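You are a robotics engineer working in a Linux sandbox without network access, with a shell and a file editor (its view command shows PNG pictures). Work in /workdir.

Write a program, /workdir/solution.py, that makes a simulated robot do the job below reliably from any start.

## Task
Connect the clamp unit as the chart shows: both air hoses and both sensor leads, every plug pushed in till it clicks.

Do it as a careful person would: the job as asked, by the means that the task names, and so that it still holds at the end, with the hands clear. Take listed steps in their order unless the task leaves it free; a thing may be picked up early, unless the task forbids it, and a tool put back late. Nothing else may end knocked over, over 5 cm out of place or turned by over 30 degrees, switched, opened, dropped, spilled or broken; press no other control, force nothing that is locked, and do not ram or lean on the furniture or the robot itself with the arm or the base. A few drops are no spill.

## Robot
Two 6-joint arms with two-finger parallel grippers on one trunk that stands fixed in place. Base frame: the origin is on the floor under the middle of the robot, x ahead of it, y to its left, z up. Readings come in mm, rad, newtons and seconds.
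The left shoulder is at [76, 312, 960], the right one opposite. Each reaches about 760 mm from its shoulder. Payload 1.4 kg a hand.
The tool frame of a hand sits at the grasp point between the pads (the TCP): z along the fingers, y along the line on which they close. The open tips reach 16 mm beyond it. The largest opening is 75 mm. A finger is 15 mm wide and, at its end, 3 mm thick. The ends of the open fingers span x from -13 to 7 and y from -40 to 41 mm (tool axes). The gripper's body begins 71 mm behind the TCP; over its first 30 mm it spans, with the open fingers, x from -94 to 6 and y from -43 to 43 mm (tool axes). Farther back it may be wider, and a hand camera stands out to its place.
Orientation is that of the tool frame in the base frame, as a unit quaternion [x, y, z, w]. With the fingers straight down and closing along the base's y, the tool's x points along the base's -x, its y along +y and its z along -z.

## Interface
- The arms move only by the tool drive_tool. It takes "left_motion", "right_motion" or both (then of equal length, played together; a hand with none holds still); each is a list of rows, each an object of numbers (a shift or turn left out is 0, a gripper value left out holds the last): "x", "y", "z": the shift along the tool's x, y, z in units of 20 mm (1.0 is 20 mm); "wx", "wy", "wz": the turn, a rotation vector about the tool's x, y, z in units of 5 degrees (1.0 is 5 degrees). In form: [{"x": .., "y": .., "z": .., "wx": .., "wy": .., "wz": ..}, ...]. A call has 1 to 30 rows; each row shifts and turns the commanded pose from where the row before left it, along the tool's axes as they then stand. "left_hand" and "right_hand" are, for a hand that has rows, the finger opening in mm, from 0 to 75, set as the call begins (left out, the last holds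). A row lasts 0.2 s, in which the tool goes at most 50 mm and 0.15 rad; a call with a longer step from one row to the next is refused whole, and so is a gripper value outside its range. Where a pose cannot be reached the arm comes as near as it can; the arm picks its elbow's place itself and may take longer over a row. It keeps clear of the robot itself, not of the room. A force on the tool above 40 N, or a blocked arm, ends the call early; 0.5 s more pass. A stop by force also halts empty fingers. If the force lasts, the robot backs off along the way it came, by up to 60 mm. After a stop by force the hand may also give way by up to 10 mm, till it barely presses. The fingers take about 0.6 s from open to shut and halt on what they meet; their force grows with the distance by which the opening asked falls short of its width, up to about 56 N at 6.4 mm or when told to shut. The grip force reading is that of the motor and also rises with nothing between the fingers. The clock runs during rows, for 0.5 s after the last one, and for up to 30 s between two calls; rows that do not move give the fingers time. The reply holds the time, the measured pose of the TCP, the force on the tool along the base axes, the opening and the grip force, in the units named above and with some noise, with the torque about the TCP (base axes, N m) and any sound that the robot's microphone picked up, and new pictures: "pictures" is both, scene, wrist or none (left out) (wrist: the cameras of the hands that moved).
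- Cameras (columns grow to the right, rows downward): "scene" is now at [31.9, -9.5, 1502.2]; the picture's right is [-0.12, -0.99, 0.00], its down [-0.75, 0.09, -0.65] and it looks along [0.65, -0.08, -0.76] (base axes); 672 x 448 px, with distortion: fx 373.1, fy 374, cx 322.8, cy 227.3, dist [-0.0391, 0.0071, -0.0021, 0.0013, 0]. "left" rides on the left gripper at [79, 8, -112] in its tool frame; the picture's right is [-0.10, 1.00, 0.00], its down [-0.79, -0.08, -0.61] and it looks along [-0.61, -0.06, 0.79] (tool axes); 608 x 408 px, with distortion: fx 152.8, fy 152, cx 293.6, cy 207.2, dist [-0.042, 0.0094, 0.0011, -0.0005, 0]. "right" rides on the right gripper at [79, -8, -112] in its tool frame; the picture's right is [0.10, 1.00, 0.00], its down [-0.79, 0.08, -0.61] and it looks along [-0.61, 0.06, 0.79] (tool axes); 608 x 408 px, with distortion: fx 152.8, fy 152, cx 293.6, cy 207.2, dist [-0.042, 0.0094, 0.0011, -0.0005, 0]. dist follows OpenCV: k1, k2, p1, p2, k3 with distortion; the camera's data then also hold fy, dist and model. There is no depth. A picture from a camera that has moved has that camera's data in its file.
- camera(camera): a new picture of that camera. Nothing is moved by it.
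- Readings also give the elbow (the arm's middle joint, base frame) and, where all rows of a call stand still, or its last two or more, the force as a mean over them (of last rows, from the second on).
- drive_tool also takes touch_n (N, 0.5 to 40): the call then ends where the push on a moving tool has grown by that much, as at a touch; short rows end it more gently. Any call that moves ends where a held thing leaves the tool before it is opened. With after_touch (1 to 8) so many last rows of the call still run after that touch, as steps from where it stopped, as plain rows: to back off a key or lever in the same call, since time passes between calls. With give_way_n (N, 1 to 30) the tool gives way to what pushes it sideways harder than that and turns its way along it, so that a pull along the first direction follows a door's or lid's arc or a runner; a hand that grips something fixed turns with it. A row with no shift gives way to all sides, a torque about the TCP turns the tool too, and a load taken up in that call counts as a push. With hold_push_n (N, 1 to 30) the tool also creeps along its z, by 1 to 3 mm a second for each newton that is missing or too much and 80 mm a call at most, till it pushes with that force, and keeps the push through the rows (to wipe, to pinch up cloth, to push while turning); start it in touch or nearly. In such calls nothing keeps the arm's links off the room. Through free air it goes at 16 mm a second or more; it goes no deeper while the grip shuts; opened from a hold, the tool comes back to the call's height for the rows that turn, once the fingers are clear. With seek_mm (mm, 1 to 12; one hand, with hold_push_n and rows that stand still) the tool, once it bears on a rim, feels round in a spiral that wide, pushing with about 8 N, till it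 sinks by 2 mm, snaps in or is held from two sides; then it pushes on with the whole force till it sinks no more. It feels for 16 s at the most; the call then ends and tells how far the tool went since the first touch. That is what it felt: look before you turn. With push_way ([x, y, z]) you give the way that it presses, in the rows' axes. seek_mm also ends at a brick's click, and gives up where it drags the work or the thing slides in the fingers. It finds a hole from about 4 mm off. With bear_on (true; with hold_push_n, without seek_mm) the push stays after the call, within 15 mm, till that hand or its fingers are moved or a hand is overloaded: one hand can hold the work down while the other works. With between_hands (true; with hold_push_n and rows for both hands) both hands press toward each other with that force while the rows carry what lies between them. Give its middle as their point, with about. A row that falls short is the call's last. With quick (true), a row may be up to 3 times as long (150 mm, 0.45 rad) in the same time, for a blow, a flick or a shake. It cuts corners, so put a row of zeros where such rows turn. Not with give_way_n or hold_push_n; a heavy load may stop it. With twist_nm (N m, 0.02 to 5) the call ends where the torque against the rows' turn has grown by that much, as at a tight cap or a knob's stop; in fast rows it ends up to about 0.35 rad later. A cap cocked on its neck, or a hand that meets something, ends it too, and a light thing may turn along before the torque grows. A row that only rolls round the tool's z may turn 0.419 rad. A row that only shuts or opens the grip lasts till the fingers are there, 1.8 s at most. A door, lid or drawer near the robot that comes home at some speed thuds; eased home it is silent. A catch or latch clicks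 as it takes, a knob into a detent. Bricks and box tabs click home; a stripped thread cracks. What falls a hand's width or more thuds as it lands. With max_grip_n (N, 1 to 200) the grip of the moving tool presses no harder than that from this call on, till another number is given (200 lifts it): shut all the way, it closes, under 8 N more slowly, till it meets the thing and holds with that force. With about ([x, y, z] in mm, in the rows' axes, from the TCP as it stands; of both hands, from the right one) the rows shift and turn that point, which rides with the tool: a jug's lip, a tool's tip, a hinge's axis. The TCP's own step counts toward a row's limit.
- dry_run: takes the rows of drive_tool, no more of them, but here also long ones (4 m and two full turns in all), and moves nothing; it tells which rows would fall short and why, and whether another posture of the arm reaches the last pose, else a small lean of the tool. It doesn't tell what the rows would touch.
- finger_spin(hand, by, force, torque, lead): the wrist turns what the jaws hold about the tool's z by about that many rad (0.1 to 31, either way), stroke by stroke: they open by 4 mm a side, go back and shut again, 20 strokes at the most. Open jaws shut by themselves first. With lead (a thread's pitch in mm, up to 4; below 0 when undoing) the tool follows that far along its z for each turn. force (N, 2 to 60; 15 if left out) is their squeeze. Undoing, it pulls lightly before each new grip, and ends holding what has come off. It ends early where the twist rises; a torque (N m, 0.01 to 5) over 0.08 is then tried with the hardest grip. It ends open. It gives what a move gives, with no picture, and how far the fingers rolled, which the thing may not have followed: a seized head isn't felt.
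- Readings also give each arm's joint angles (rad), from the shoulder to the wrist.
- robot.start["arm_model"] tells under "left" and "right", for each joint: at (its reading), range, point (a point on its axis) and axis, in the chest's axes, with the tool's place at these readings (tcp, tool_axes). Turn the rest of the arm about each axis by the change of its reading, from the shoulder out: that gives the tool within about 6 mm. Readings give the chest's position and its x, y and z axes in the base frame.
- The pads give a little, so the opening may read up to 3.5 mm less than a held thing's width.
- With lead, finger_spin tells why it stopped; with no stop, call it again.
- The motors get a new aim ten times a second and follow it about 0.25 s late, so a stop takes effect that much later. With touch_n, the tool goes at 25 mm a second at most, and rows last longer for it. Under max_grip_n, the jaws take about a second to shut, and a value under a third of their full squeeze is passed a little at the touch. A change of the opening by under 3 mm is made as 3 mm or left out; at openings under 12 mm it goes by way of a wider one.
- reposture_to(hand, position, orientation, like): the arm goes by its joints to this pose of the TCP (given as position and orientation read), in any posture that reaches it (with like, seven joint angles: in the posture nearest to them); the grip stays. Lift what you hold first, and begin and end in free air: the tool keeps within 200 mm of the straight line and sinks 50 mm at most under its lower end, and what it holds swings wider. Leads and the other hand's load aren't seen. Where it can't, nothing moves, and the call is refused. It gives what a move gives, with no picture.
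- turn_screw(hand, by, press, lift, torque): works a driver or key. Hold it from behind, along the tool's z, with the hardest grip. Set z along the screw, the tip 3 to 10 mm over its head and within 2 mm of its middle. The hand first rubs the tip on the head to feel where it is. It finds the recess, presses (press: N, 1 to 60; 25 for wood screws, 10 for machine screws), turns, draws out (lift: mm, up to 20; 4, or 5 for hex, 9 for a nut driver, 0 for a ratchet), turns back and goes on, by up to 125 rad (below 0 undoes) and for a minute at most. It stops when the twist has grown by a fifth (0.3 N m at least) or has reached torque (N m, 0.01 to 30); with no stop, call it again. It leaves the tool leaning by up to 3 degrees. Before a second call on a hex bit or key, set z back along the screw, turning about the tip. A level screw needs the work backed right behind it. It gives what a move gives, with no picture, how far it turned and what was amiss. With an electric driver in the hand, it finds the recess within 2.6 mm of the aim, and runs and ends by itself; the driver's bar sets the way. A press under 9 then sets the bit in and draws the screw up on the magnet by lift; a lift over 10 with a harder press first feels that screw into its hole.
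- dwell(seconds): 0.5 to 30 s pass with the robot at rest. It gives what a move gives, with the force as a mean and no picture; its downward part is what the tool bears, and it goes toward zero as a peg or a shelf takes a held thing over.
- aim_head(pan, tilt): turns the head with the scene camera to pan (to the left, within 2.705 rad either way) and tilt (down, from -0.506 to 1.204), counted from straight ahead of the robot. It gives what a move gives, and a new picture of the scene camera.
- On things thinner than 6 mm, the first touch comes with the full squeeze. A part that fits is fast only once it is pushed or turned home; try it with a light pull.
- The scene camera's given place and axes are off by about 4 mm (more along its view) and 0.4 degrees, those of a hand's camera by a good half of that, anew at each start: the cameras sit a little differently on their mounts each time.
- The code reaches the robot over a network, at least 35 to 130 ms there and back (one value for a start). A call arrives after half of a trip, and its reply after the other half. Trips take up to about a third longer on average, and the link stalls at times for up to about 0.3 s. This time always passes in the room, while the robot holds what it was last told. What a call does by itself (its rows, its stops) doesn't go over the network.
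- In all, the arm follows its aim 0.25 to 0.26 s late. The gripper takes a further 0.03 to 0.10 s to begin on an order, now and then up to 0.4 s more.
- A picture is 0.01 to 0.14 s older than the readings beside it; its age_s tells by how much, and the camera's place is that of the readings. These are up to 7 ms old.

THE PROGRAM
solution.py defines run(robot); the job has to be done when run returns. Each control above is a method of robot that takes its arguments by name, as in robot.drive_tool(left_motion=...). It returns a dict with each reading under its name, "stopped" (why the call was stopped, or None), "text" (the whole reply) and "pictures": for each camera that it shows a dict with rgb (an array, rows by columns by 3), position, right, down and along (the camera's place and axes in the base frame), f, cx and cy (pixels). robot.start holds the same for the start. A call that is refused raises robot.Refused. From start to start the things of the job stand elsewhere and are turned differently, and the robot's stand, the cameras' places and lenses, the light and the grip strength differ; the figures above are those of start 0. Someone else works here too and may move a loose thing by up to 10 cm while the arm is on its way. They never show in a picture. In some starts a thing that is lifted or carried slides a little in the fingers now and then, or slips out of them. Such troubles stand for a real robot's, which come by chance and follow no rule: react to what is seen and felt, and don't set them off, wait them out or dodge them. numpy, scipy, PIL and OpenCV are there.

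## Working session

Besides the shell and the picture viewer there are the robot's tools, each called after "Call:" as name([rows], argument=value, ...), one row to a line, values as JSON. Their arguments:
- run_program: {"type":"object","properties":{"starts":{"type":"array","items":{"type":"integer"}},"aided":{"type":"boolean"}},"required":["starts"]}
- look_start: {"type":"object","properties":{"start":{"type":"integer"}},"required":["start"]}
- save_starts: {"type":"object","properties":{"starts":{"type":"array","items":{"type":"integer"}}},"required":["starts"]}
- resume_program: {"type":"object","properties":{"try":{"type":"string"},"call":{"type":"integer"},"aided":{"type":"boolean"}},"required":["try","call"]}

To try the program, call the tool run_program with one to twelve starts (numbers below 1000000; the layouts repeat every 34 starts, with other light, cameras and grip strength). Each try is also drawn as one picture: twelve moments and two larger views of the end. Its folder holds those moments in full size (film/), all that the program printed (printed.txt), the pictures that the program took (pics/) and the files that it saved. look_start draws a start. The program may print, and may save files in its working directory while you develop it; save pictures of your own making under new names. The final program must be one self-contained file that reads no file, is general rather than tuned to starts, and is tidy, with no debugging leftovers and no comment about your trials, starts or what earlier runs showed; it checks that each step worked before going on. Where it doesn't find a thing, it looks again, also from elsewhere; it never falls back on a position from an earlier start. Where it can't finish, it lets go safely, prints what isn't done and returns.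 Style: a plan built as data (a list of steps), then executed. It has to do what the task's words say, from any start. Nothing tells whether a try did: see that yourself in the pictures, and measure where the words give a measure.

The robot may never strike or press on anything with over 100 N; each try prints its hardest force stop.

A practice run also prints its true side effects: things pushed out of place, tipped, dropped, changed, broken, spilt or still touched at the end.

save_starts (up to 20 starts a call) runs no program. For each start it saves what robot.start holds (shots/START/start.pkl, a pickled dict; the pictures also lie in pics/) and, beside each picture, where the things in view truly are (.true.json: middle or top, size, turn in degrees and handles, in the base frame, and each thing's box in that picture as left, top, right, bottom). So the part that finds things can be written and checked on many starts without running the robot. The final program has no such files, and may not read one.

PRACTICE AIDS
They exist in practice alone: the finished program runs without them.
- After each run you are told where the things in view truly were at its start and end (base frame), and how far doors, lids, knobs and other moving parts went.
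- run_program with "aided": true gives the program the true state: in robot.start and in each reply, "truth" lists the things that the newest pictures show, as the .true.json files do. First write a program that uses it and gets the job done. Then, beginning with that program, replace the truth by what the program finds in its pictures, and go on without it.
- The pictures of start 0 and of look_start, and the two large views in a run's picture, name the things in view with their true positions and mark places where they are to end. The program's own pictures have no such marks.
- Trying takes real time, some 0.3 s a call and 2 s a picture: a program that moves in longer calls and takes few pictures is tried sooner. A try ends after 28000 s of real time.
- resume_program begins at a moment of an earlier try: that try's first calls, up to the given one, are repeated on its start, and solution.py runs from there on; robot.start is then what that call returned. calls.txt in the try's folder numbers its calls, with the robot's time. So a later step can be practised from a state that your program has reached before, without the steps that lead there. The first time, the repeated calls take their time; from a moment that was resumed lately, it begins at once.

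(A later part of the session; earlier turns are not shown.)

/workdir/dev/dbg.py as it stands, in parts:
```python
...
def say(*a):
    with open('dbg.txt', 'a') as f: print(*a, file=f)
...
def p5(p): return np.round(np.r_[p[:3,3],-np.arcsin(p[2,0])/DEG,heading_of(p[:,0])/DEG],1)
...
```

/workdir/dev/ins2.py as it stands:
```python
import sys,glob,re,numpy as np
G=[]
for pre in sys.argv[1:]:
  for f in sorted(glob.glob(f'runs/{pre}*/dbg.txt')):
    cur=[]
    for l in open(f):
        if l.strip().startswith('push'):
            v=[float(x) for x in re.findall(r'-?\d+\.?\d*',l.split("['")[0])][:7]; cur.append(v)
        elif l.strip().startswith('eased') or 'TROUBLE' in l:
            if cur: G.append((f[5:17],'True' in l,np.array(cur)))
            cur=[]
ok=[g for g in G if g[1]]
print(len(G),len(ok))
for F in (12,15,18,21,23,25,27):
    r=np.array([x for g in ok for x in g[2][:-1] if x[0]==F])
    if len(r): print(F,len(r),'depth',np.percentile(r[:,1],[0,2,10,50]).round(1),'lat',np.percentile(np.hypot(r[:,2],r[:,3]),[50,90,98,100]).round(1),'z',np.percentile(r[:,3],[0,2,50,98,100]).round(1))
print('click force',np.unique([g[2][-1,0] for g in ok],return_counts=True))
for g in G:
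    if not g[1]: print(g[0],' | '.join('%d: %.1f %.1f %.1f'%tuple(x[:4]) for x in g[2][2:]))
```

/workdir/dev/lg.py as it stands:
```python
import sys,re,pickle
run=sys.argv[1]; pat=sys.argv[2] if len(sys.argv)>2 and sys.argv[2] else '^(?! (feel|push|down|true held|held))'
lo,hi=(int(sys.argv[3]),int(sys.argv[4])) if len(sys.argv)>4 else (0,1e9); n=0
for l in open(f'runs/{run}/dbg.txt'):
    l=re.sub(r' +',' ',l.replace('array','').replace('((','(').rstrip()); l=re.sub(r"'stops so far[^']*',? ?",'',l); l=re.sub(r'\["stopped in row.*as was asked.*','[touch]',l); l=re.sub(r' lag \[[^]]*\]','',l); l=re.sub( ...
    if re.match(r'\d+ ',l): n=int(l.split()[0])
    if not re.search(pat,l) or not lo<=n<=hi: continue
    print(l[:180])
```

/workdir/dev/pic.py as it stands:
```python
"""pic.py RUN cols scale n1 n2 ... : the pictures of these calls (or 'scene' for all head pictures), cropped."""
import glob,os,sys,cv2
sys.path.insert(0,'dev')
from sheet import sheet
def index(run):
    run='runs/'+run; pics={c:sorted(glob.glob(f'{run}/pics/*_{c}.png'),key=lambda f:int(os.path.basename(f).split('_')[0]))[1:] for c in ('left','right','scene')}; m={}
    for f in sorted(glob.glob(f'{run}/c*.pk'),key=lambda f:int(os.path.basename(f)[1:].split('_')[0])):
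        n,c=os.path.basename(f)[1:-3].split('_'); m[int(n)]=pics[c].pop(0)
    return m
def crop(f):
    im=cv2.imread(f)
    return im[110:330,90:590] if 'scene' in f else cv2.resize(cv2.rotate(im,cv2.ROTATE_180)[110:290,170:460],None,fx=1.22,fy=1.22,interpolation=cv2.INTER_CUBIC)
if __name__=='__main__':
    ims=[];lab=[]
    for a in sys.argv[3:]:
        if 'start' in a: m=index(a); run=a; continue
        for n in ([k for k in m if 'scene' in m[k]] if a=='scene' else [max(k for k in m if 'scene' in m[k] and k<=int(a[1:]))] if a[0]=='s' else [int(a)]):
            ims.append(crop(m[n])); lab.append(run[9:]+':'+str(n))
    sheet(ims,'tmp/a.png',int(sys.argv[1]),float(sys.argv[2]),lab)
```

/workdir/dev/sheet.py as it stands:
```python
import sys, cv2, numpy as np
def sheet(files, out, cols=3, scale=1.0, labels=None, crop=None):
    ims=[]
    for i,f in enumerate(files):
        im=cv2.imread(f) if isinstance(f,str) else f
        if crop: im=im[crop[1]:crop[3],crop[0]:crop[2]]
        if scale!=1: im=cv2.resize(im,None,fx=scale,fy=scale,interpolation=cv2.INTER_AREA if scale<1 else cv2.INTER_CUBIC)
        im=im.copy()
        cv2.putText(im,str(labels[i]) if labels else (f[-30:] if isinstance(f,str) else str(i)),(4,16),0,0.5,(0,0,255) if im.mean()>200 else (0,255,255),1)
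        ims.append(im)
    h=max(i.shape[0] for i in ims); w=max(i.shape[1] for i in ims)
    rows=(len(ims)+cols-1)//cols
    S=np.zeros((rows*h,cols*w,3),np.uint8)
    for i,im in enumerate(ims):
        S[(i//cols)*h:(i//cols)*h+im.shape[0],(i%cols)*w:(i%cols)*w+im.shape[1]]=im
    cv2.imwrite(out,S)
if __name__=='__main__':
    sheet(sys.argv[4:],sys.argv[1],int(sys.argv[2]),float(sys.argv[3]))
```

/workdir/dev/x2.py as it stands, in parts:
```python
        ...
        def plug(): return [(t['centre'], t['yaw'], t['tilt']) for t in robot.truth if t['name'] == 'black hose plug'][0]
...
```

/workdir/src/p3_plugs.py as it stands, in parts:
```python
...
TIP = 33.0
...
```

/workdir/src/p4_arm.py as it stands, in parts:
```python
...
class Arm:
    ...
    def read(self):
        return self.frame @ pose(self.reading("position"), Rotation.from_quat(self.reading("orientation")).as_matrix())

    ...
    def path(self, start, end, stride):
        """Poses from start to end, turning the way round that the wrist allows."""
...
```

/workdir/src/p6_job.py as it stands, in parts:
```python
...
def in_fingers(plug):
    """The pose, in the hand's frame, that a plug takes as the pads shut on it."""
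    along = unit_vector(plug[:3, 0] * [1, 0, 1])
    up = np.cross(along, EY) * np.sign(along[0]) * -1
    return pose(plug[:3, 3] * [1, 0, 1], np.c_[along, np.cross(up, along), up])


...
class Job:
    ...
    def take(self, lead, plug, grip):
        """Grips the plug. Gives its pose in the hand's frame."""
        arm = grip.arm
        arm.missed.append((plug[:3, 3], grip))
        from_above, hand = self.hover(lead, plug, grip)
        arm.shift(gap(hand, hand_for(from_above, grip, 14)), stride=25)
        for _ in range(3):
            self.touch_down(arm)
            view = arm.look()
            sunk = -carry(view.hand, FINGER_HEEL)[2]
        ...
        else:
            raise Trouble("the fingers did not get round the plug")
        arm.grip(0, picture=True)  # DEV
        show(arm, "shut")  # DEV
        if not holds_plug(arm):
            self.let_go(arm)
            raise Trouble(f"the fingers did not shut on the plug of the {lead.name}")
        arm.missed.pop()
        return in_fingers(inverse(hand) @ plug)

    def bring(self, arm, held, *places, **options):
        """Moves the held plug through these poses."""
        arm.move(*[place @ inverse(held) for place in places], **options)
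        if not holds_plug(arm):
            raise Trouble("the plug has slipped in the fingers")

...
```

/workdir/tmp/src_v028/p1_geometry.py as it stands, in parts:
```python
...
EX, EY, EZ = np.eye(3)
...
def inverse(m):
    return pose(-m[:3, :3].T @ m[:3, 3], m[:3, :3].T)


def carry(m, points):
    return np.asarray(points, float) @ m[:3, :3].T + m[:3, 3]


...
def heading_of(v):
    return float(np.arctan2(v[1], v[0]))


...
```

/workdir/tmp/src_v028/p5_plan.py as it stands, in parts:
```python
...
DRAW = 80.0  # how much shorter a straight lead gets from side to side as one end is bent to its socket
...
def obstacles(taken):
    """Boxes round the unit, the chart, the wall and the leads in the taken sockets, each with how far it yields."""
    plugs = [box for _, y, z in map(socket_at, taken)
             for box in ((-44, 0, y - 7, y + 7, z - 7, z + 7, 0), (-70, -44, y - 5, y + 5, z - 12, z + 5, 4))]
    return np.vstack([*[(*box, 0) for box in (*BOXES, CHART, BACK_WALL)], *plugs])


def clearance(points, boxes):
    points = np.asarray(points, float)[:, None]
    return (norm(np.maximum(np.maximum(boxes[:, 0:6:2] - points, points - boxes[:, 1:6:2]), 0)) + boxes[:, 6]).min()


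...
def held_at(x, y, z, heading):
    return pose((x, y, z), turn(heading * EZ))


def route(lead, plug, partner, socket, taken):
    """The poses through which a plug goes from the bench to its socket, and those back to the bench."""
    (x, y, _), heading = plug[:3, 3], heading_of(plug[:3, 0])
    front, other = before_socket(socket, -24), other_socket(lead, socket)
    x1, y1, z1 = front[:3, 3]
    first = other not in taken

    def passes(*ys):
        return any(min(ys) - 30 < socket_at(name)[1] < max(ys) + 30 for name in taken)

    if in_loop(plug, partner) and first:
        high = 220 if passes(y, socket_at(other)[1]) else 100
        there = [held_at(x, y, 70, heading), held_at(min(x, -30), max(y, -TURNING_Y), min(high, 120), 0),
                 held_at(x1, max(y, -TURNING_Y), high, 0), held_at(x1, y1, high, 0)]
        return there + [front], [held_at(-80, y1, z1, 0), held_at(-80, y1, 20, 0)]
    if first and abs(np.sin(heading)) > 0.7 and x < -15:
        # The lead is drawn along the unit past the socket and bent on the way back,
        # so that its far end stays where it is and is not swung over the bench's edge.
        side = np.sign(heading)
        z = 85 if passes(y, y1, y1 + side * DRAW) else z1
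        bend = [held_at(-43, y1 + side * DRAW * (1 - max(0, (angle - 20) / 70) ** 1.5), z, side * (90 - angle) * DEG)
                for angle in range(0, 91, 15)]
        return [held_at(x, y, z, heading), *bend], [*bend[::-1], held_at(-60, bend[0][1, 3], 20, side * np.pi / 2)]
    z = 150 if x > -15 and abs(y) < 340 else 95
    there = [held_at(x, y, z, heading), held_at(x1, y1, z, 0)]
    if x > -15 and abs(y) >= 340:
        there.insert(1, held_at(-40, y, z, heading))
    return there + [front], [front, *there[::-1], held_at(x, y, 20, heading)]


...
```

```bash
cd /workdir; export OMP_NUM_THREADS=1 OPENBLAS_NUM_THREADS=1; python3 dev/ins3.py 029; python3 dev/ins2.py 029 | grep start; python3 dev/held4.py 029; python3 dev/lg.py 029_start192 '^(?! (feel|push|down|refit))' 70 200 | cut -c1-150 | head -50
```

```text
029 100 96
8 96 Fx [1.6 4.  5.7 8.2 9.1] Fz [-6.9 -4.6 -2.8 -0.6  5. ] pitch [0.  0.2 0.5 0.8 1.1]
10 96 Fx [ 4.8  7.1  8.5 10.2 11.7] Fz [-8.3 -5.8 -3.9 -1.9  2.7] pitch [0.  0.4 0.7 1.  1.2]
12 96 Fx [ 5.2  7.8 10.4 12.7 14.7] Fz [-6.6 -4.8 -1.9  0.8  2.2] pitch [0.1 0.3 0.6 0.9 1.2]
15 96 Fx [ 6.1 11.  13.5 14.8 16. ] Fz [-4.6 -2.5  0.9  3.2  4.2] pitch [-0.2  0.1  0.4  0.7  1.1]
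18 91 Fx [ 8.7 13.7 16.  17.9 18.5] Fz [-2.1  0.5  3.7  5.7  6.8] pitch [-0.2  0.   0.2  0.5  0.9]
21 54 Fx [11.4 14.8 17.4 19.8 20.2] Fz [-0.6  2.4  5.   6.9  9.8] pitch [-0.2  0.   0.2  0.4  0.8]
23 8 Fx [13.  13.8 18.9 20.1 20.5] Fz [2.2 2.9 4.9 6.3 6.8] pitch [0.1 0.1 0.3 0.4 0.4]
25 2 Fx [12.9 13.3 14.9 16.5 16.9] Fz [1.6 2.  3.5 5.1 5.5] pitch [0.2 0.2 0.2 0.3 0.3]
click 96 Fx [11.3 13.9 18.  21.5 24.9] Fz [-4.7 -1.2  3.6  6.1  9.9] depth [ 9.  12.6 14.5 16.  17.4]
before 96 Fx [11.2 14.3 16.8 19.4 20.5] Fz [-0.6  1.6  4.6  6.4  9.8] depth [ 4.1  8.  10.1 11.4 13. ]
029_start192 10: 3.6 -0.7 2.2 | 12: 3.4 -0.5 2.7 | 15: 3.1 -1.0 2.2
029_start192 10: 6.3 -0.6 6.5 | 12: 6.8 -0.7 6.2 | 15: 9.1 -1.7 6.2 | 18: 8.9 -2.4 5.6 | 21: 8.3 -3.1 4.8 | 23: 9.2 -2.7 5.7 | 25: 8.8 -2.5 5.7 | 27: 9.1 -3.7 5.2 | 29: 9.5 -3.8 5.4 | 31: 9.1 -3.1 6.0
029_start192 10: 3.1 -0.8 -2.9 | 12: 2.8 -1.7 -3.4 | 15: 2.7 -1.7 -3.2
029_start192 10: 6.3 -1.3 5.5 | 12: 7.0 -1.2 5.5 | 15: 9.3 -2.0 5.4 | 18: 8.6 -2.2 5.5 | 21: 8.7 -3.1 5.0 | 23: 9.0 -3.3 5.0 | 25: 9.2 -2.6 5.4 | 27: 9.0 -3.5 5.4 | 29: 9.1 -3.4 5.1 | 31: 9.4 -3.4 4.9
black 24 eh [-1.2 -0.8  0.2  1.6 13.7] eb [-0.7 -0.1  1.2  2.9 13.5] e [-1.1 -0.3  1.1  3.2  5.4] sunk [-4.  -1.8 -0.6  0.   1.9]
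blue 24 eh [-4.7 -1.6 -0.4  1.7  2.7] eb [-4.5 -1.4 -0.4  1.7  3. ] e [-1.8 -1.1 -0.4  2.   4.9] sunk [-1.2 -1.1 -0.2  0.6  1.4]
yellow 25 eh [-2.7 -1.8 -0.1  1.4  1.9] eb [-3.6 -1.8 -0.3  1.3  2.2] e [-2.9 -1.1 -0.2  1.1  2.3] sunk [-3.2 -2.7 -0.6  0.4  0.5]
green 24 eh [-18.2 -10.5  -0.9   0.5   1.1] eb [-3.6 -2.2 -0.2  1.   2.5] e [-2.7 -1.5 -0.3  1.   2.3] sunk [-2.7 -1.9 -0.8  0.6  0.8]
84 hover 0.55 at [-48.96 19.12 81.68] F [0.2, 0.2, 0.8] w 35.0 0.0
 found yellow lead [([-46.9, 31.6, 7.5, -0.3, 75.2]), 0.97)]
87 touch 0.28 sunk -0.1 at [-48.93 23.52 16.39] F [-0.8, -1.1, 3.7] w 35.0 0.0 [touch]
 between [-46.1 32.1 7.2 0.1 73.] miss [0.1 -0.2 -0. -0.1 -0.2 -2.1]
88 shut at [-47.73 23.51 16.79] F [-1.9, -0.2, -0.2] w 12.5 57.8
 held [-2.19 -0. 12.61] [-0.82 -0. 0.58]
92 front 0.73 tip [-10.85 -1.19 2.47] at [-51.51 -10.84 60.46] F [-0.8, -0.2, 0.9] w 12.5 57.7
 true held [3. -0. -1.] -103.0 85
 eased [1.38 -2.82 -0.74] [-1.06 -0.76 0.25] False
111 front 0.74 tip [-8.34 0.27 7.26] at [-48.95 -9.39 65.12] F [-1.8, -1.4, 0.6] w 12.5 57.5
 true held [2. -0. -1.] -103.0 85
112 front 0.74 tip [-6.71 1.88 5.52] at [-47.12 -7.93 63.75] F [-1.6, -0.7, 0.5] w 12.5 58.4
 true held [3. -0. -1.] -103.0 85
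 eased [8.66 -0.47 3.36] [-4.6 -0.15 4.69] False
138 front 0.72 tip [-11.58 -0.18 0.45] at [-52.13 -9.96 59.3] F [-0.4, -0.3, -0.3] w 12.5 58.3
 true held [2. 0. -1.] -102.0 85
 eased [1.88 -1.7 -6.42] [-0.84 -0.07 -0.21] False
161 front 0.75 tip [-10.12 1.11 7.68] at [-51.22 -7.74 65.94] F [-0.7, -2.0, 0.8] w 12.5 58.3
 true held [2. -0. -1.] -102.0 85
162 front 0.75 tip [-10.99 0.48 4.99] at [-51.37 -9.5 63.46] F [-1.4, -0.6, 1.0] w 12.5 57.4
 true held [2. 0. -1.] -103.0 85
 eased [9.51 -1.02 2.98] [-3.34 1.44 5.09] False
TROUBLE 189 the plug did not click into socket SWITCH
resync [11.4 -0.3 -36.3 3.1 -3.8 1.]
 found yellow lead [([-125.1, -250.6, 7.3, 0.1, -97.1]), 0.92), ([-40.3, 99.8, 7.3, 0.3, 98.6]), 0.9), ([-96.7, -122.9, 7.3, 0.2, -107.9]), 0.76)]
 truth [([-45., 99., 21.]), -38.0, 50), ([-123., -255., 7.]), 173.0, 90)]
193 inspect 0.75 at [-66.44 101.98 136.02] F [-1.7, 2.1, -0.8] w 74.9 0.1
 found yellow lead [([-44.5, 94.4, 14.9, 22.1, 87.1]), 0.94), ([-33.1, 8.4, 7.3, 0.6, 71.]), 0.76), ([-39.3, -12.7, 7.1, 0.3, -103.]), 0.73)]
plan yellow lead None right B [-125.1 -250.6 7.3 0.1 -97.1] 14.0 0.0 [30. 17. inf inf 9.06 14.18]
turn round to [-120. -250.6 7.2 -0. -96.5]
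resync [0.9 3.2 -0.2 1.3 -0.1 1.2]
195 hover 0.66 at [-130.14 -251.93 82.81] F [-0.5, 0.8, 0.4] w 34.6 0.0
 found yellow lead [([-125.4, -249.6, 7.6, 0.9, -96.8]), 0.97)]
198 touch 0.40 sunk 1.6 at [-125.05 -246.64 15.27] F [1.4, -0.8, 3.1] w 34.6 0.1 [touch]
 between [-126. -249.3 7.2 -0.2 -97.6] miss [-0.6 -0.6 -0. 0.1 -0.1 -1.]
199 shut at [-124.55 -247.23 15.47] F [0.8, -0.7, 0.2] w 12.9 57.8
 found yellow lead [([-122.9, -250.2, 7.3, 0.1, -97.6]), 0.93), ([-47.1, 103.3, 7.4, 0.3, 98.8]), 0.9), ([-70.3, -65.2, 7.3, 0.3, -106.1]), 0.75)]
 truth [([-51., 102., 21.]), -34.0, 52), ([-121., -254., 7.]), 172.0, 90)]
```

```bash
cd /workdir; export OMP_NUM_THREADS=1 OPENBLAS_NUM_THREADS=1; cp -r src tmp/src_v029; python3 - <<'E'
p='src/p5_plan.py'; s=open(p).read()
s=s.replace('''def route(lead, plug, partner, socket, taken):''','''def drawn_back(plug, taken):
    """The plug just off the bench, drawn back as far as it takes to rise clear of the unit and the seated plugs."""
    column = np.array([(x, 0, z) for x in (0, 16, TIP) for z in (10, 25, 40)])
    places = [held_at(*carry(plug, -back * EX)[:2], plug[2, 3] + 10, heading_of(plug[:3, 0])) for back in range(0, 51, 5)]
    return next((place for place in places if clearance(carry(place, column), obstacles(taken)) > 17), places[0])


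def route(lead, plug, partner, socket, taken):''')
s=s.replace('''        return [held_at(x, y, z, heading), *bend], [*bend[::-1], held_at(-60, bend[0][1, 3], 20, side * np.pi / 2)]
''','''        rest = y1 + side * (-10 if passes(y1 + side * DRAW) else DRAW)
        return [held_at(x, y, z, heading), *bend], bend[::-1] + [held_at(-60, rest, h, side * np.pi / 2) for h in (z, 20)]
''')
open(p,'w').write(s)
p='src/p6_job.py'; s=open(p).read()
s=s.replace('''        return in_fingers(inverse(hand) @ plug)
''','''        held = in_fingers(inverse(hand) @ plug)
        say("   drawn back", p5(drawn_back(arm.where @ held, self.seated)))  # DEV
        self.bring(arm, held, drawn_back(arm.where @ held, self.seated), stride=12)
        return held
''')
s=s.replace('"""Grips the plug. Gives its pose in the hand\'s frame."""','"""Grips the plug and lifts it a little. Gives its pose in the hand\'s frame."""')
open(p,'w').write(s)
E
./mk.sh; sed -n 1,75p src/p2_unit.py
```

```text
# ---------------------------------------------------------------- the clamp unit
# Its frame: x into the sockets from the plate's front edge, y to the left from the plate's
# middle, z up from the bench. Colours are in per cent of the bench's colour.

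LABEL = (68, 66, 60)
PARTS = [  # x, y and z ranges; the colour of the front; the colour of the top
    ((0, 105, -324.7, 324.7, 0, 11), (46, 45, 47), (56, 55, 56)),
    ((6.6, 71.4, 200.5, 299.4, 12.5, 86), (80, 79, 78), (72, 72, 76)),
    ((17.3, 62, 209.3, 291.2, 85.5, 105.5), (22, 33, 53), (46, 71, 113)),
    ((6.5, 53, 118, 151.8, 11.8, 83.4), (20, 19, 19), (48, 48, 49)),
    ((6.5, 53, 42.8, 76.7, 11.8, 83.4), (20, 19, 19), (48, 48, 49)),
    ((15.4, 56, -42.5, 39.5, 12.5, 98.8), (36, 36, 34), (79, 77, 78)),
    ((6.1, 14.7, -31.5, 11.5, 30.2, 83.6), (62, 61, 32), (95, 93, 50)),
    ((6.5, 53, -131.2, -84.1, 11.8, 91.6), (17, 16, 16), (26, 25, 25)),
    ((22.8, 46.4, -133.3, -6.4, 105.1, 120.8), (56, 29, 14), (123, 72, 45)),
    ((6.1, 41.6, -300.4, -159.6, 11, 82.7), (63, 54, 18), (138, 117, 30)),
    ((6, 6.5, 117.6, 152.3, 64.8, 80.7), LABEL, LABEL),
    ((6, 6.5, 42.4, 77.4, 64.8, 80.7), LABEL, LABEL),
    ((5.6, 6.1, -29.5, 9.4, 65.2, 80.2), LABEL, LABEL),
    ((6, 6.5, -122.8, -87.4, 64.8, 81.2), LABEL, LABEL),
    ((5.6, 6.1, -202.3, -167.7, 64.7, 82.6), LABEL, LABEL),
    ((5.6, 6.1, -247.3, -212.7, 64.7, 82.6), LABEL, LABEL),
    ((5.6, 6.1, -292.3, -257.7, 64.7, 82.6), LABEL, LABEL),
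]
AIR_PORT = (3.95, (24, 24, 24), (66, 53, 30))  # the hole's radius and colour, the ring's colour
SENSOR_PORT = (5.05, (24, 24, 24), (75, 75, 73))
SOCKETS = {
    "2": ((1.5, 275, 49.7), AIR_PORT),
    "4": ((1.5, 225, 49.7), AIR_PORT),
    "SHUT": ((1.5, 135, 49.7), AIR_PORT),
    "OPEN": ((1.5, 60, 49.7), AIR_PORT),
    "SWITCH": ((1.5, -10, 49.7), SENSOR_PORT),
    "PART": ((1.5, -105, 49.7), SENSOR_PORT),
    "X1": ((1.5, -185, 49.7), SENSOR_PORT),
    "X2": ((1.5, -230, 49.7), SENSOR_PORT),
    "X3": ((1.5, -275, 49.7), SENSOR_PORT),
}
BOXES = np.array([part[0] for part in PARTS], float)
FACE_COLOURS = np.array([[front, np.multiply(front, 0.85), top] for _, front, top in PARTS]
                        + [[(95, 95, 95)] * 3]) / 100


def box_edges():
    """Points along the edges of the unit's parts, with the edges' directions."""
    points, tangents = [], []
    for box in BOXES.reshape(-1, 3, 2):
        for axis in range(3):
            length = box[axis, 1] - box[axis, 0]
            if length < 8:
                continue
            count = max(1, int((length - 6) / (6 if length < 200 else 10)))
            a, b = [k for k in range(3) if k != axis]
            for i in range(1 if box[0, 1] - box[0, 0] < 1 else 2):
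                for j in range(2):
                    p = np.zeros((count, 3))
                    p[:, axis] = box[axis, 0] + 3 + (np.arange(count) + 0.5) / count * (length - 6)
                    p[:, a], p[:, b] = box[a, i], box[b, j]
                    points.append(p)
                    tangents.append(np.tile(np.eye(3)[axis], (count, 1)))
    return np.vstack(points), np.vstack(tangents)


def hole_edges():
    """Points round the sockets' holes, their tangents, and the colours within and without."""
    angles = np.arange(12) * np.pi / 6
    outward = np.c_[0 * angles, np.cos(angles), np.sin(angles)]
    points = np.vstack([centre + port[0] * outward for centre, port in SOCKETS.values()])
    colours = np.repeat([port[1:] for _, port in SOCKETS.values()], len(angles), axis=0) / 100
    return points, np.tile(np.cross(EX, outward), (len(SOCKETS), 1)), colours


BOX_EDGES, HOLE_EDGES = box_edges(), hole_edges()
```

Call:
run_program(starts=[195,196,197,198,199,200,201,202,203,204,205,226], aided=true)

```text
start 195: the program ran to its end; ended at 570 s after 319 calls; force stops 0; side effects: none; picture: runs/030_start195/film.png
truly, at the start (base frame, mm): blue air hose middle [663.0, 389.0, 744.0]; blue hose plug middle [575.0, 442.0, 747.0], turned -100.0 degrees; blue hose plug middle [562.0, 368.0, 747.0], turned -100.0 degrees; black air hose middle [491.0, 231.0, 744.0]; black hose plug middle [505.0, 420.0, 747.0], turned -4.0 degrees; black hose plug middle [478.0, 42.0, 747.0], turned -4.0 degrees; yellow sensor lead middle [396.0, -245.0, 744.0]; yellow sensor plug middle [363.0, -58.0, 747.0], turned 10.0 degrees; yellow sensor plug middle [429.0, -431.0, 747.0], turned 10.0 degrees; green sensor lead middle [592.0, -459.0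, 744.0]; green sensor plug middle [499.0, -412.0, 747.0], turned -95.0 degrees; green sensor plug middle [493.0, -488.0, 747.0], turned -95.0 degrees
truly, at the end (base frame, mm): blue air hose middle [404.0, 151.0, 780.0]; blue hose plug middle [500.0, 105.0, 790.0], turned 90.0 degrees; blue hose plug middle [500.0, 195.0, 790.0], turned 90.0 degrees; black air hose middle [410.0, 137.0, 781.0]; black hose plug middle [500.0, 245.0, 790.0], turned -89.0 degrees; black hose plug middle [499.0, 30.0, 789.0], turned 92.0 degrees; yellow sensor lead middle [413.0, -149.0, 776.0]; yellow sensor plug middle [499.0, -40.0, 790.0], turned -89.0 degrees; yellow sensor plug middle [499.0, -260.0, 790.0], turned -90.0 degrees; green sensor lead middle [412.0, -220.0, 779.0]; green sensor plug middle [499.0, -305.0, 790.0], turned 90.0 degrees; green sensor plug middle [499.0, -135.0, 790.0], turned 90.0 degrees
All eight plugs clicked and are in their sockets.

start 196: the program ran to its end; ended at 600 s after 321 calls; force stops 0; side effects: none; picture: runs/030_start196/film.png
truly, at the start (base frame, mm): blue air hose middle [607.0, 278.0, 744.0]; blue hose plug middle [506.0, 302.0, 747.0], turned -82.0 degrees; blue hose plug middle [517.0, 227.0, 747.0], turned -82.0 degrees; black air hose middle [430.0, 90.0, 744.0]; black hose plug middle [441.0, 279.0, 747.0], turned -3.0 degrees; black hose plug middle [419.0, -99.0, 747.0], turned -3.0 degrees; yellow sensor lead middle [394.0, -371.0, 744.0]; yellow sensor plug middle [365.0, -184.0, 747.0], turned 9.0 degrees; yellow sensor plug middle [422.0, -559.0, 747.0], turned 9.0 degrees; green sensor lead middle [631.0, -558.0, 744.0]; green sensor plug middle [537.0, -514.0, 747.0], turned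 -94.0 degrees; green sensor plug middle [532.0, -590.0, 747.0], turned -94.0 degrees
truly, at the end (base frame, mm): blue air hose middle [404.0, 51.0, 781.0]; blue hose plug middle [499.0, 5.0, 790.0], turned 90.0 degrees; blue hose plug middle [499.0, 95.0, 790.0], turned 90.0 degrees; black air hose middle [410.0, 38.0, 782.0]; black hose plug middle [500.0, 145.0, 790.0], turned -89.0 degrees; black hose plug middle [499.0, -70.0, 790.0], turned 88.0 degrees; yellow sensor lead middle [413.0, -249.0, 776.0]; yellow sensor plug middle [499.0, -140.0, 790.0], turned -89.0 degrees; yellow sensor plug middle [499.0, -360.0, 790.0], turned -90.0 degrees; green sensor lead middle [411.0, -320.0, 779.0]; green sensor plug middle [499.0, -405.0, 790.0], turned 90.0 degrees; green sensor plug middle [499.0, -235.0, 790.0], turned 90.0 degrees
All eight plugs clicked and are in their sockets.

start 197: the program ran to its end; ended at 536 s after 305 calls; force stops 0; side effects: none; picture: runs/030_start197/film.png
truly, at the start (base frame, mm): blue air hose middle [538.0, 282.0, 744.0]; blue hose plug middle [442.0, 319.0, 747.0], turned -89.0 degrees; blue hose plug middle [442.0, 243.0, 747.0], turned -90.0 degrees; black air hose middle [378.0, 116.0, 744.0]; black hose plug middle [347.0, 303.0, 747.0], turned 10.0 degrees; black hose plug middle [410.0, -70.0, 747.0], turned 10.0 degrees; yellow sensor lead middle [386.0, -401.0, 744.0]; yellow sensor plug middle [394.0, -212.0, 747.0], turned -2.0 degrees; yellow sensor plug middle [379.0, -590.0, 747.0], turned -2.0 degrees; green sensor lead middle [522.0, -494.0, 744.0]; green sensor plug middle [414.0, -502.0, 747.0], turned -58.0 degrees; green sensor plug middle [455.0, -566.0, 747.0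], turned -58.0 degrees; connection chart middle [691.0, -135.0, 903.0], turned -89.0 degrees
truly, at the end (base frame, mm): blue air hose middle [354.0, 52.0, 781.0]; blue hose plug middle [449.0, 5.0, 790.0], turned 89.0 degrees; blue hose plug middle [449.0, 95.0, 790.0], turned 90.0 degrees; black air hose middle [360.0, 37.0, 782.0]; black hose plug middle [449.0, 144.0, 790.0], turned -89.0 degrees; black hose plug middle [449.0, -70.0, 790.0], turned 90.0 degrees; yellow sensor lead middle [363.0, -249.0, 777.0]; yellow sensor plug middle [449.0, -140.0, 790.0], turned -89.0 degrees; yellow sensor plug middle [449.0, -360.0, 790.0], turned -90.0 degrees; green sensor lead middle [362.0, -314.0, 779.0]; green sensor plug middle [449.0, -405.0, 790.0], turned 90.0 degrees; green sensor plug middle [449.0, -235.0, 790.0], turned 90.0 degrees
All eight plugs clicked and are in their sockets.

start 198: the program ran to its end; ended at 578 s after 323 calls; force stops 0; side effects: none; picture: runs/030_start198/film.png
truly, at the start (base frame, mm): blue air hose middle [649.0, 279.0, 744.0]; blue hose plug middle [580.0, 355.0, 747.0], turned -116.0 degrees; blue hose plug middle [546.0, 287.0, 747.0], turned -116.0 degrees; black air hose middle [442.0, 175.0, 744.0]; black hose plug middle [424.0, 364.0, 747.0], turned 5.0 degrees; black hose plug middle [461.0, -13.0, 747.0], turned 5.0 degrees; yellow sensor lead middle [429.0, -340.0, 744.0]; yellow sensor plug middle [465.0, -154.0, 747.0], turned -11.0 degrees; yellow sensor plug middle [393.0, -526.0, 747.0], turned -11.0 degrees; green sensor lead middle [685.0, -462.0, 744.0]; green sensor plug middle [581.0, -461.0, 747.0], turned -69.0 degrees; green sensor plug middle [609.0, -532.0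, 747.0], turned -69.0 degrees
truly, at the end (base frame, mm): blue air hose middle [404.0, 102.0, 781.0]; blue hose plug middle [499.0, 55.0, 790.0], turned 89.0 degrees; blue hose plug middle [499.0, 145.0, 790.0], turned 89.0 degrees; black air hose middle [410.0, 87.0, 782.0]; black hose plug middle [499.0, 194.0, 790.0], turned -89.0 degrees; black hose plug middle [499.0, -20.0, 790.0], turned 89.0 degrees; yellow sensor lead middle [412.0, -199.0, 778.0]; yellow sensor plug middle [499.0, -90.0, 790.0], turned -89.0 degrees; yellow sensor plug middle [499.0, -310.0, 790.0], turned -90.0 degrees; green sensor lead middle [411.0, -270.0, 780.0]; green sensor plug middle [499.0, -355.0, 790.0], turned 89.0 degrees; green sensor plug middle [499.0, -185.0, 790.0], turned 90.0 degrees
All eight plugs clicked and are in their sockets.

start 199: the program ran to its end; ended at 593 s after 341 calls; force stops 0; side effects: none; picture: runs/030_start199/film.png
truly, at the start (base frame, mm): blue air hose middle [583.0, 362.0, 744.0]; blue hose plug middle [486.0, 396.0, 747.0], turned -88.0 degrees; blue hose plug middle [489.0, 320.0, 747.0], turned -88.0 degrees; black air hose middle [432.0, 195.0, 744.0]; black hose plug middle [429.0, 385.0, 747.0], turned 1.0 degrees; black hose plug middle [435.0, 6.0, 747.0], turned 1.0 degrees; yellow sensor lead middle [374.0, -228.0, 744.0]; yellow sensor plug middle [381.0, -39.0, 747.0], turned -2.0 degrees; yellow sensor plug middle [366.0, -418.0, 747.0], turned -2.0 degrees; green sensor lead middle [692.0, -420.0, 744.0]; green sensor plug middle [589.0, -434.0, 747.0], turned -61.0 degrees; green sensor plug middle [626.0, -500.0, 747.0], turned -61.0 degrees
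truly, at the end (base frame, mm): blue air hose middle [404.0, 151.0, 781.0]; blue hose plug middle [500.0, 105.0, 790.0], turned 90.0 degrees; blue hose plug middle [500.0, 195.0, 790.0], turned 90.0 degrees; black air hose middle [410.0, 137.0, 782.0]; black hose plug middle [500.0, 245.0, 790.0], turned -89.0 degrees; black hose plug middle [499.0, 30.0, 790.0], turned 90.0 degrees; yellow sensor lead middle [413.0, -150.0, 776.0]; yellow sensor plug middle [499.0, -40.0, 790.0], turned -89.0 degrees; yellow sensor plug middle [499.0, -260.0, 790.0], turned 92.0 degrees; green sensor lead middle [411.0, -220.0, 779.0]; green sensor plug middle [499.0, -305.0, 790.0], turned 90.0 degrees; green sensor plug middle [499.0, -135.0, 790.0], turned 90.0 degrees
All eight plugs clicked and are in their sockets.

start 200: the program ran to its end; ended at 2044 s after 1293 calls; force stops 0; side effects: none; picture: runs/030_start200/film.png
truly, at the start (base frame, mm): blue air hose middle [636.0, 456.0, 744.0]; blue hose plug middle [546.0, 508.0, 747.0], turned -99.0 degrees; blue hose plug middle [534.0, 433.0, 747.0], turned -99.0 degrees; black air hose middle [338.0, 168.0, 744.0]; black hose plug middle [334.0, 358.0, 747.0], turned 1.0 degrees; black hose plug middle [342.0, -21.0, 747.0], turned 1.0 degrees; yellow sensor lead middle [392.0, -230.0, 744.0]; yellow sensor plug middle [395.0, -41.0, 747.0], turned -1.0 degrees; yellow sensor plug middle [392.0, -419.0, 748.0], turned -4.0 degrees; green sensor lead middle [432.0, -349.0, 744.0]; green sensor plug middle [335.0, -311.0, 747.0], turned -89.0 degrees; green sensor plug middle [336.0, -387.0, 747.0], turned -90.0 degrees
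truly, at the end (base frame, mm): blue air hose middle [354.0, 201.0, 781.0]; blue hose plug middle [450.0, 155.0, 790.0], turned 89.0 degrees; blue hose plug middle [450.0, 245.0, 790.0], turned 90.0 degrees; black air hose middle [360.0, 187.0, 782.0]; black hose plug middle [450.0, 295.0, 790.0], turned -89.0 degrees; black hose plug middle [449.0, 80.0, 790.0], turned 90.0 degrees; yellow sensor lead middle [367.0, -93.0, 763.0]; yellow sensor plug middle [449.0, 10.0, 790.0], turned -89.0 degrees; yellow sensor plug middle [447.0, -210.0, 789.0], turned -105.0 degrees; green sensor lead middle [346.0, -147.0, 760.0]; green sensor plug middle [412.0, -251.0, 749.0], turned 67.0 degrees; green sensor plug middle [449.0, -85.0, 790.0], turned 90.0 degrees
In the step connect: the right arm: stopped in row 4 (right hand): the arm was blocked; the commanded pose is now the measured one
In the step connect: the plug did not click into socket X3
In the step connect: the fingers did not get round the plug
In the step connect: the right arm: stopped in row 5 (right hand): the arm was blocked; the commanded pose is now the measured one
In the step connect: the plug did not click into socket X3
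In the step connect: the plug did not click into socket X3
In the step connect: the fingers did not get round the plug
In the step connect: something keeps the fingers off the bench
In the step connect: the plug did not click into socket X3
In the step connect: the plug did not click into socket X3
In the step connect: the right arm: stopped in row 3 (right hand): the arm was blocked; the commanded pose is now the measured one
In the step connect: the plug did not click into socket X3
In the step connect: the right arm: stopped in row 6 (right hand): the arm was blocked; the commanded pose is now the measured one
In the step connect: the fingers did not get round the plug
Not done: green lead to X3

start 201: the program ran to its end; ended at 606 s after 326 calls; force stops 0; side effects: none; picture: runs/030_start201/film.png
truly, at the start (base frame, mm): blue air hose middle [563.0, 309.0, 744.0]; blue hose plug middle [470.0, 355.0, 747.0], turned -95.0 degrees; blue hose plug middle [463.0, 279.0, 747.0], turned -95.0 degrees; black air hose middle [409.0, 99.0, 744.0]; black hose plug middle [399.0, 288.0, 747.0], turned 3.0 degrees; black hose plug middle [420.0, -90.0, 747.0], turned 3.0 degrees; yellow sensor lead middle [349.0, -285.0, 744.0]; yellow sensor plug middle [317.0, -98.0, 747.0], turned 10.0 degrees; yellow sensor plug middle [381.0, -471.0, 747.0], turned 10.0 degrees; green sensor lead middle [557.0, -556.0, 744.0]; green sensor plug middle [488.0, -479.0, 747.0], turned -117.0 degrees; green sensor plug middle [454.0, -547.0, 747.0], turned -117.0 degrees
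truly, at the end (base frame, mm): blue air hose middle [355.0, 101.0, 779.0]; blue hose plug middle [450.0, 55.0, 790.0], turned 90.0 degrees; blue hose plug middle [449.0, 145.0, 790.0], turned 90.0 degrees; black air hose middle [361.0, 88.0, 781.0]; black hose plug middle [450.0, 195.0, 790.0], turned -89.0 degrees; black hose plug middle [449.0, -20.0, 790.0], turned 90.0 degrees; yellow sensor lead middle [363.0, -199.0, 776.0]; yellow sensor plug middle [449.0, -90.0, 790.0], turned -89.0 degrees; yellow sensor plug middle [449.0, -310.0, 790.0], turned -90.0 degrees; green sensor lead middle [361.0, -270.0, 779.0]; green sensor plug middle [449.0, -355.0, 790.0], turned 90.0 degrees; green sensor plug middle [449.0, -185.0, 790.0], turned 90.0 degrees
All eight plugs clicked and are in their sockets.

start 202: the program ran to its end; ended at 611 s after 336 calls; force stops 0; side effects: none; picture: runs/030_start202/film.png
truly, at the start (base frame, mm): blue air hose middle [490.0, 485.0, 745.0]; blue hose plug middle [412.0, 596.0, 747.0], turned -128.0 degrees; blue hose plug middle [406.0, 378.0, 748.0], turned -58.0 degrees; black air hose middle [428.0, 348.0, 744.0]; black hose plug middle [469.0, 533.0, 749.0], turned -3.0 degrees; black hose plug middle [368.0, 169.0, 747.0], turned -21.0 degrees; yellow sensor lead middle [363.0, -166.0, 744.0]; yellow sensor plug middle [365.0, 23.0, 747.0], turned -1.0 degrees; yellow sensor plug middle [362.0, -356.0, 747.0], turned -1.0 degrees; green sensor lead middle [599.0, -328.0, 744.0]; green sensor plug middle [495.0, -324.0, 747.0], turned -71.0 degrees; green sensor plug middle [520.0, -396.0, 747.0], turned -71.0 degrees; connection chart middle [696.0, 164.0, 903.0], turned -93.0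 degrees
truly, at the end (base frame, mm): blue air hose middle [354.0, 248.0, 780.0]; blue hose plug middle [449.0, 205.0, 790.0], turned 90.0 degrees; blue hose plug middle [449.0, 295.0, 790.0], turned 90.0 degrees; black air hose middle [360.0, 237.0, 781.0]; black hose plug middle [449.0, 344.0, 790.0], turned -88.0 degrees; black hose plug middle [449.0, 130.0, 790.0], turned 90.0 degrees; yellow sensor lead middle [363.0, -49.0, 776.0]; yellow sensor plug middle [449.0, 60.0, 790.0], turned -89.0 degrees; yellow sensor plug middle [449.0, -160.0, 790.0], turned -92.0 degrees; green sensor lead middle [361.0, -120.0, 780.0]; green sensor plug middle [450.0, -205.0, 790.0], turned 90.0 degrees; green sensor plug middle [449.0, -35.0, 790.0], turned 91.0 degrees
All eight plugs clicked and are in their sockets.

start 203: the program ran to its end; ended at 601 s after 327 calls; force stops 0; side effects: none; picture: runs/030_start203/film.png
truly, at the start (base frame, mm): blue air hose middle [668.0, 491.0, 744.0]; blue hose plug middle [594.0, 563.0, 747.0], turned -113.0 degrees; blue hose plug middle [564.0, 493.0, 747.0], turned -113.0 degrees; black air hose middle [423.0, 211.0, 744.0]; black hose plug middle [452.0, 399.0, 747.0], turned -9.0 degrees; black hose plug middle [395.0, 24.0, 747.0], turned -9.0 degrees; yellow sensor lead middle [441.0, -220.0, 744.0]; yellow sensor plug middle [456.0, -31.0, 747.0], turned -4.0 degrees; yellow sensor plug middle [427.0, -409.0, 747.0], turned -4.0 degrees; green sensor lead middle [680.0, -385.0, 744.0]; green sensor plug middle [593.0, -328.0, 747.0], turned -102.0 degrees; green sensor plug middle [577.0, -402.0, 747.0], turned -102.0 degrees
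truly, at the end (base frame, mm): blue air hose middle [404.0, 252.0, 781.0]; blue hose plug middle [500.0, 205.0, 790.0], turned 90.0 degrees; blue hose plug middle [500.0, 295.0, 790.0], turned 90.0 degrees; black air hose middle [410.0, 237.0, 782.0]; black hose plug middle [500.0, 345.0, 790.0], turned -89.0 degrees; black hose plug middle [499.0, 130.0, 790.0], turned 90.0 degrees; yellow sensor lead middle [413.0, -50.0, 777.0]; yellow sensor plug middle [499.0, 59.0, 790.0], turned -88.0 degrees; yellow sensor plug middle [499.0, -160.0, 790.0], turned -91.0 degrees; green sensor lead middle [411.0, -120.0, 778.0]; green sensor plug middle [499.0, -205.0, 790.0], turned 90.0 degrees; green sensor plug middle [499.0, -35.0, 790.0], turned 90.0 degrees
All eight plugs clicked and are in their sockets.

start 204: the program ran to its end; ended at 570 s after 317 calls; force stops 0; side effects: none; picture: runs/030_start204/film.png
truly, at the start (base frame, mm): blue air hose middle [661.0, 522.0, 744.0]; blue hose plug middle [559.0, 510.0, 747.0], turned -62.0 degrees; blue hose plug middle [594.0, 443.0, 747.0], turned -62.0 degrees; black air hose middle [417.0, 140.0, 744.0]; black hose plug middle [457.0, 325.0, 747.0], turned -12.0 degrees; black hose plug middle [376.0, -45.0, 747.0], turned -12.0 degrees; yellow sensor lead middle [405.0, -240.0, 744.0]; yellow sensor plug middle [421.0, -51.0, 747.0], turned -5.0 degrees; yellow sensor plug middle [388.0, -429.0, 747.0], turned -5.0 degrees; green sensor lead middle [590.0, -352.0, 744.0]; green sensor plug middle [487.0, -370.0, 747.0], turned -58.0 degrees; green sensor plug middle [528.0, -434.0, 747.0], turned -58.0 degrees
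truly, at the end (base frame, mm): blue air hose middle [404.0, 201.0, 781.0]; blue hose plug middle [500.0, 155.0, 790.0], turned 90.0 degrees; blue hose plug middle [500.0, 245.0, 790.0], turned 90.0 degrees; black air hose middle [411.0, 187.0, 782.0]; black hose plug middle [500.0, 295.0, 790.0], turned -89.0 degrees; black hose plug middle [499.0, 80.0, 790.0], turned 90.0 degrees; yellow sensor lead middle [413.0, -99.0, 776.0]; yellow sensor plug middle [499.0, 10.0, 790.0], turned -88.0 degrees; yellow sensor plug middle [499.0, -210.0, 790.0], turned -90.0 degrees; green sensor lead middle [412.0, -169.0, 779.0]; green sensor plug middle [499.0, -255.0, 790.0], turned 90.0 degrees; green sensor plug middle [499.0, -85.0, 790.0], turned 90.0 degrees
All eight plugs clicked and are in their sockets.

start 205: the program ran to its end; ended at 575 s after 324 calls; force stops 0; side effects: none; picture: runs/030_start205/film.png
truly, at the start (base frame, mm): blue air hose middle [582.0, 369.0, 744.0]; blue hose plug middle [484.0, 402.0, 747.0], turned -87.0 degrees; blue hose plug middle [488.0, 326.0, 747.0], turned -87.0 degrees; black air hose middle [325.0, 124.0, 744.0]; black hose plug middle [328.0, 313.0, 747.0], turned -1.0 degrees; black hose plug middle [321.0, -66.0, 747.0], turned -1.0 degrees; yellow sensor lead middle [387.0, -251.0, 744.0]; yellow sensor plug middle [415.0, -63.0, 747.0], turned -8.0 degrees; yellow sensor plug middle [360.0, -438.0, 747.0], turned -8.0 degrees; green sensor lead middle [671.0, -474.0, 744.0]; green sensor plug middle [569.0, -454.0, 747.0], turned -79.0 degrees; green sensor plug middle [583.0, -529.0, 747.0], turned -79.0 degrees
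truly, at the end (base frame, mm): blue air hose middle [354.0, 101.0, 781.0]; blue hose plug middle [450.0, 55.0, 790.0], turned 90.0 degrees; blue hose plug middle [450.0, 145.0, 790.0], turned 90.0 degrees; black air hose middle [360.0, 87.0, 782.0]; black hose plug middle [450.0, 195.0, 790.0], turned -89.0 degrees; black hose plug middle [449.0, -20.0, 790.0], turned 90.0 degrees; yellow sensor lead middle [363.0, -199.0, 778.0]; yellow sensor plug middle [449.0, -90.0, 790.0], turned -90.0 degrees; yellow sensor plug middle [449.0, -310.0, 790.0], turned -90.0 degrees; green sensor lead middle [361.0, -269.0, 779.0]; green sensor plug middle [449.0, -355.0, 790.0], turned 89.0 degrees; green sensor plug middle [449.0, -185.0, 790.0], turned 90.0 degrees
All eight plugs clicked and are in their sockets.

start 226: the program ran to its end; ended at 554 s after 309 calls; force stops 0; side effects: none; picture: runs/030_start226/film.png
truly, at the start (base frame, mm): blue air hose middle [536.0, 321.0, 744.0]; blue hose plug middle [448.0, 375.0, 747.0], turned -100.0 degrees; blue hose plug middle [434.0, 301.0, 747.0], turned -100.0 degrees; black air hose middle [326.0, 111.0, 744.0]; black hose plug middle [330.0, 300.0, 747.0], turned -1.0 degrees; black hose plug middle [322.0, -79.0, 747.0], turned -1.0 degrees; yellow sensor lead middle [370.0, -228.0, 744.0]; yellow sensor plug middle [418.0, -44.0, 747.0], turned -15.0 degrees; yellow sensor plug middle [322.0, -411.0, 747.0], turned -15.0 degrees; green sensor lead middle [525.0, -467.0, 744.0]; green sensor plug middle [424.0, -495.0, 747.0], turned -54.0 degrees; green sensor plug middle [469.0, -556.0, 747.0], turned -54.0 degrees; connection chart middle [707.0, -142.0, 903.0], turned -84.0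 degrees
truly, at the end (base frame, mm): blue air hose middle [354.0, 102.0, 781.0]; blue hose plug middle [449.0, 55.0, 790.0], turned 89.0 degrees; blue hose plug middle [449.0, 145.0, 790.0], turned 89.0 degrees; black air hose middle [360.0, 87.0, 782.0]; black hose plug middle [449.0, 194.0, 790.0], turned -88.0 degrees; black hose plug middle [449.0, -20.0, 790.0], turned 91.0 degrees; yellow sensor lead middle [363.0, -200.0, 777.0]; yellow sensor plug middle [449.0, -90.0, 790.0], turned -89.0 degrees; yellow sensor plug middle [449.0, -310.0, 790.0], turned 89.0 degrees; green sensor lead middle [362.0, -269.0, 778.0]; green sensor plug middle [449.0, -355.0, 790.0], turned 90.0 degrees; green sensor plug middle [449.0, -185.0, 790.0], turned 90.0 degrees
All eight plugs clicked and are in their sockets.
```

```bash
cd /workdir; python3 dev/lg.py 030_start200 'plan|TROUBLE|truth|true held|turn round|drawn' 0 460 | cut -c1-135 | head -75; python3 - <<'E'
import sys; sys.path.insert(0,'dev')
from pic import index
m=index('030_start200'); print([k for k in m if 'scene' in m[k]][:18])
E
```

```text
 truth [([75., 495., 7.]), -99.0, 90), ([63., 420., 7.]), -99.0, 90)]
 truth [([-137., 345., 7.]), 1.0, 90), ([-127., -34., 7.]), 1.0, 90)]
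 truth [([-133., -324., 7.]), -89.0, 89), ([-132., -400., 7.]), -90.0, 92)]
 truth [([-74., -54., 7.]), -1.0, 90), ([-76., -432., 8.]), -4.0, 88)]
plan uncross green lead [-125. -331.4 7.4 0.6 180.] (True, 0.24434609527920614, 0.0) [100. -380. 7.2 -0. 180.] 0.0
 drawn back [-123.1 -331.4 17.8 -0. 179.9]
 truth [([91., -372., 10.]), -73.0, 79), ([113., -469., 7.]), -74.0, 90)]
 truth [([-73., -54., 7.]), 9.0, 90), ([63., -400., 8.]), 26.0, 85)]
 truth [([-137., 345., 7.]), 1.0, 90), ([-127., -34., 7.]), 1.0, 90)]
plan black hose OPEN left F [-121.7 -34.8 7.4 0.3 -87.8] 28.0 0.0 [30. 7. 0. 30.]
 drawn back [-123.2 -36.7 18.5 -0. -88.8]
 true held [-6. 6. -1.] 92.0 91
 true held [-6. 6. -1.] 92.0 91
 truth [([-148., 347., 7.]), -13.0, 90), ([-20., 67., 50.]), 90.0, 90)]
plan black hose 2 left F [-141.3 335.4 7.2 -0.7 77.3] 28.0 0.0 [0.]
 drawn back [-142.7 335.1 18.7 -0. 77.4]
 true held [-6. 7. 0.] -90.0 90
 truth [([-73., -54., 7.]), 9.0, 90), ([63., -400., 8.]), 26.0, 85)]
plan yellow lead SWITCH right F [-66. -63.9 7.3 0.2 97.2] 28.0 0.0 [31.5 18.5 0. 30.]
 drawn back [-66.3 -63.1 17.4 -0. 98.3]
 true held [-6. 7. 0.] -87.0 91
 truth [([-20., -3., 50.]), -90.0, 90), ([-29., -279., 7.]), -143.0, 90)]
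plan yellow lead X2 right F [-26.3 -283.5 7.2 -0.2 -52.2] 35.0 27.0 [6.53]
 drawn back [-42.3 -275.1 17. -0. -28.4]
 true held [-1. 7. -0.] -94.0 91
 truth [([75., 495., 7.]), -99.0, 90), ([63., 420., 7.]), -99.0, 90)]
plan blue hose None left B [75.5 412.3 7.4 0.6 171.6] 14.0 0.0 [inf inf inf inf 14.14 10.27]
turn round to [60. 432.3 7.2 -0. -72.7]
 drawn back [74. 411. 17.3 -0. 171.6]
 truth [([-67., 436., 7.]), -10.0, 90), ([54., 433., 7.]), 13.0, 90)]
plan blue hose 4 left F [62.1 429.3 7.5 0.7 -77.8] 28.0 0.0 [29.5 29.5 0.51 25.51]
 drawn back [62. 432.3 18.4 -0. -77.7]
 true held [-6. 6. -1.] 90.0 91
 truth [([-36., 151., 7.]), 83.0, 90), ([-20., 232., 50.]), 90.0, 90)]
plan blue hose SHUT left F [-32.1 145.3 7.3 0.2 -7.7] 28.0 0.0 [0.]
 drawn back [-43.9 144.2 17.8 -0. -7.3]
 true held [-6. 6. -0.] 90.0 90
 truth [([91., -372., 10.]), -73.0, 79), ([113., -469., 7.]), -74.0, 90)]
plan green lead None right B [123.5 -477.8 7.5 0.7 -159.1] 28.0 0.0 [inf inf inf inf 12.58 14.35]
turn round to [20. -477.8 7.2 -0. 69.1]
 drawn back [122.8 -472.5 16.4 -0. -161.5]
 truth [([76., -455., 9.]), -176.0, 82), ([18., -462., 7.]), 162.0, 90)]
plan green lead PART right F [21.6 -474.8 7.4 0.5 69.5] 28.0 0.0 [25. 0. 30.88 30.88]
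 drawn back [19.9 -469.8 16.2 -0. 71.5]
 true held [-6. 7. 0.] 90.0 90
 truth [([-110., -262., 9.]), 52.0, 84), ([-20., -98., 50.]), 90.0, 90)]
plan green lead X3 right F [-107.5 -266.9 7.2 -0.1 -34.8] 28.0 0.0 [0.]
 drawn back [-106.5 -268.6 17.5 -0. -35.3]
 true held [-7. 7. 2.] 88.0 84
 true held [-8. 7. 1.] 86.0 79
 true held [-8. 7. 1.] 86.0 79
 true held [-8. 7. 0.] 86.0 79
TROUBLE 408 the right arm: stopped in row 4 (right hand): the arm was blocked; the commanded pose is now the measured one
 truth [([-54., -265., 9.]), 67.0, 82), ([-20., -98., 50.]), 90.0, 90)]
plan green lead X3 right F [-52.3 -271.7 7.2 -0.1 -18.6] 42.0 27.0 [7.47]
 drawn back [-46.6 -267.3 17.4 -0. 1.3]
 true held [-14. 6. 1.] 88.0 85
 true held [-14. 7. 1.] 88.0 85
[3, 10, 11, 28, 29, 66, 103, 136, 169, 185, 220, 256, 271, 305, 416, 533, 549, 586]
```

```bash
cd /workdir; python3 dev/lg.py 030_start200 'hover|touch|shut|front|eased|between|found' 305 352 | cut -c1-125;  python3 dev/pic.py 4 1.15 030_start200 10 28 169 256 271 305 416 533
```

```text
306 hover 0.64 at [-117.43 -259.52 83.76] F [0.7, -0.5, 1.7] w 34.6 0.0
 found green lead [([-106.3, -266.8, 7.7, 0.6, -35.5]), 0.97)]
309 touch 0.59 sunk -0.7 at [-112.65 -262.06 17.26] F [-3.0, 1.3, 5.6] w 34.6 0.0 [touch]
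 between [-105.5 -266.4 7.1 0.2 -35.9] miss [0.6 -0.7 -0.1 0.1 -0.3 -0.7]
310 shut at [-113.44 -263.65 17.07] F [-2.2, 1.2, 6.7] w 13.0 52.7
315 front 0.57 tip [-11.06 1.2 1.37] at [-51.17 -274.04 60.79] F [-1.3, 0.0, -0.1] w 12.7 51.9
 eased [9.42 -0.27 1.49] [-0.9 0.39 2.01] False
341 front 0.56 tip [-10.5 1.07 4.23] at [-50.46 -274.52 63.34] F [-2.2, -0.5, 0.2] w 12.7 51.5
 eased [7.73 1.61 4.49] [-4.95 -0.49 2.42] False
```

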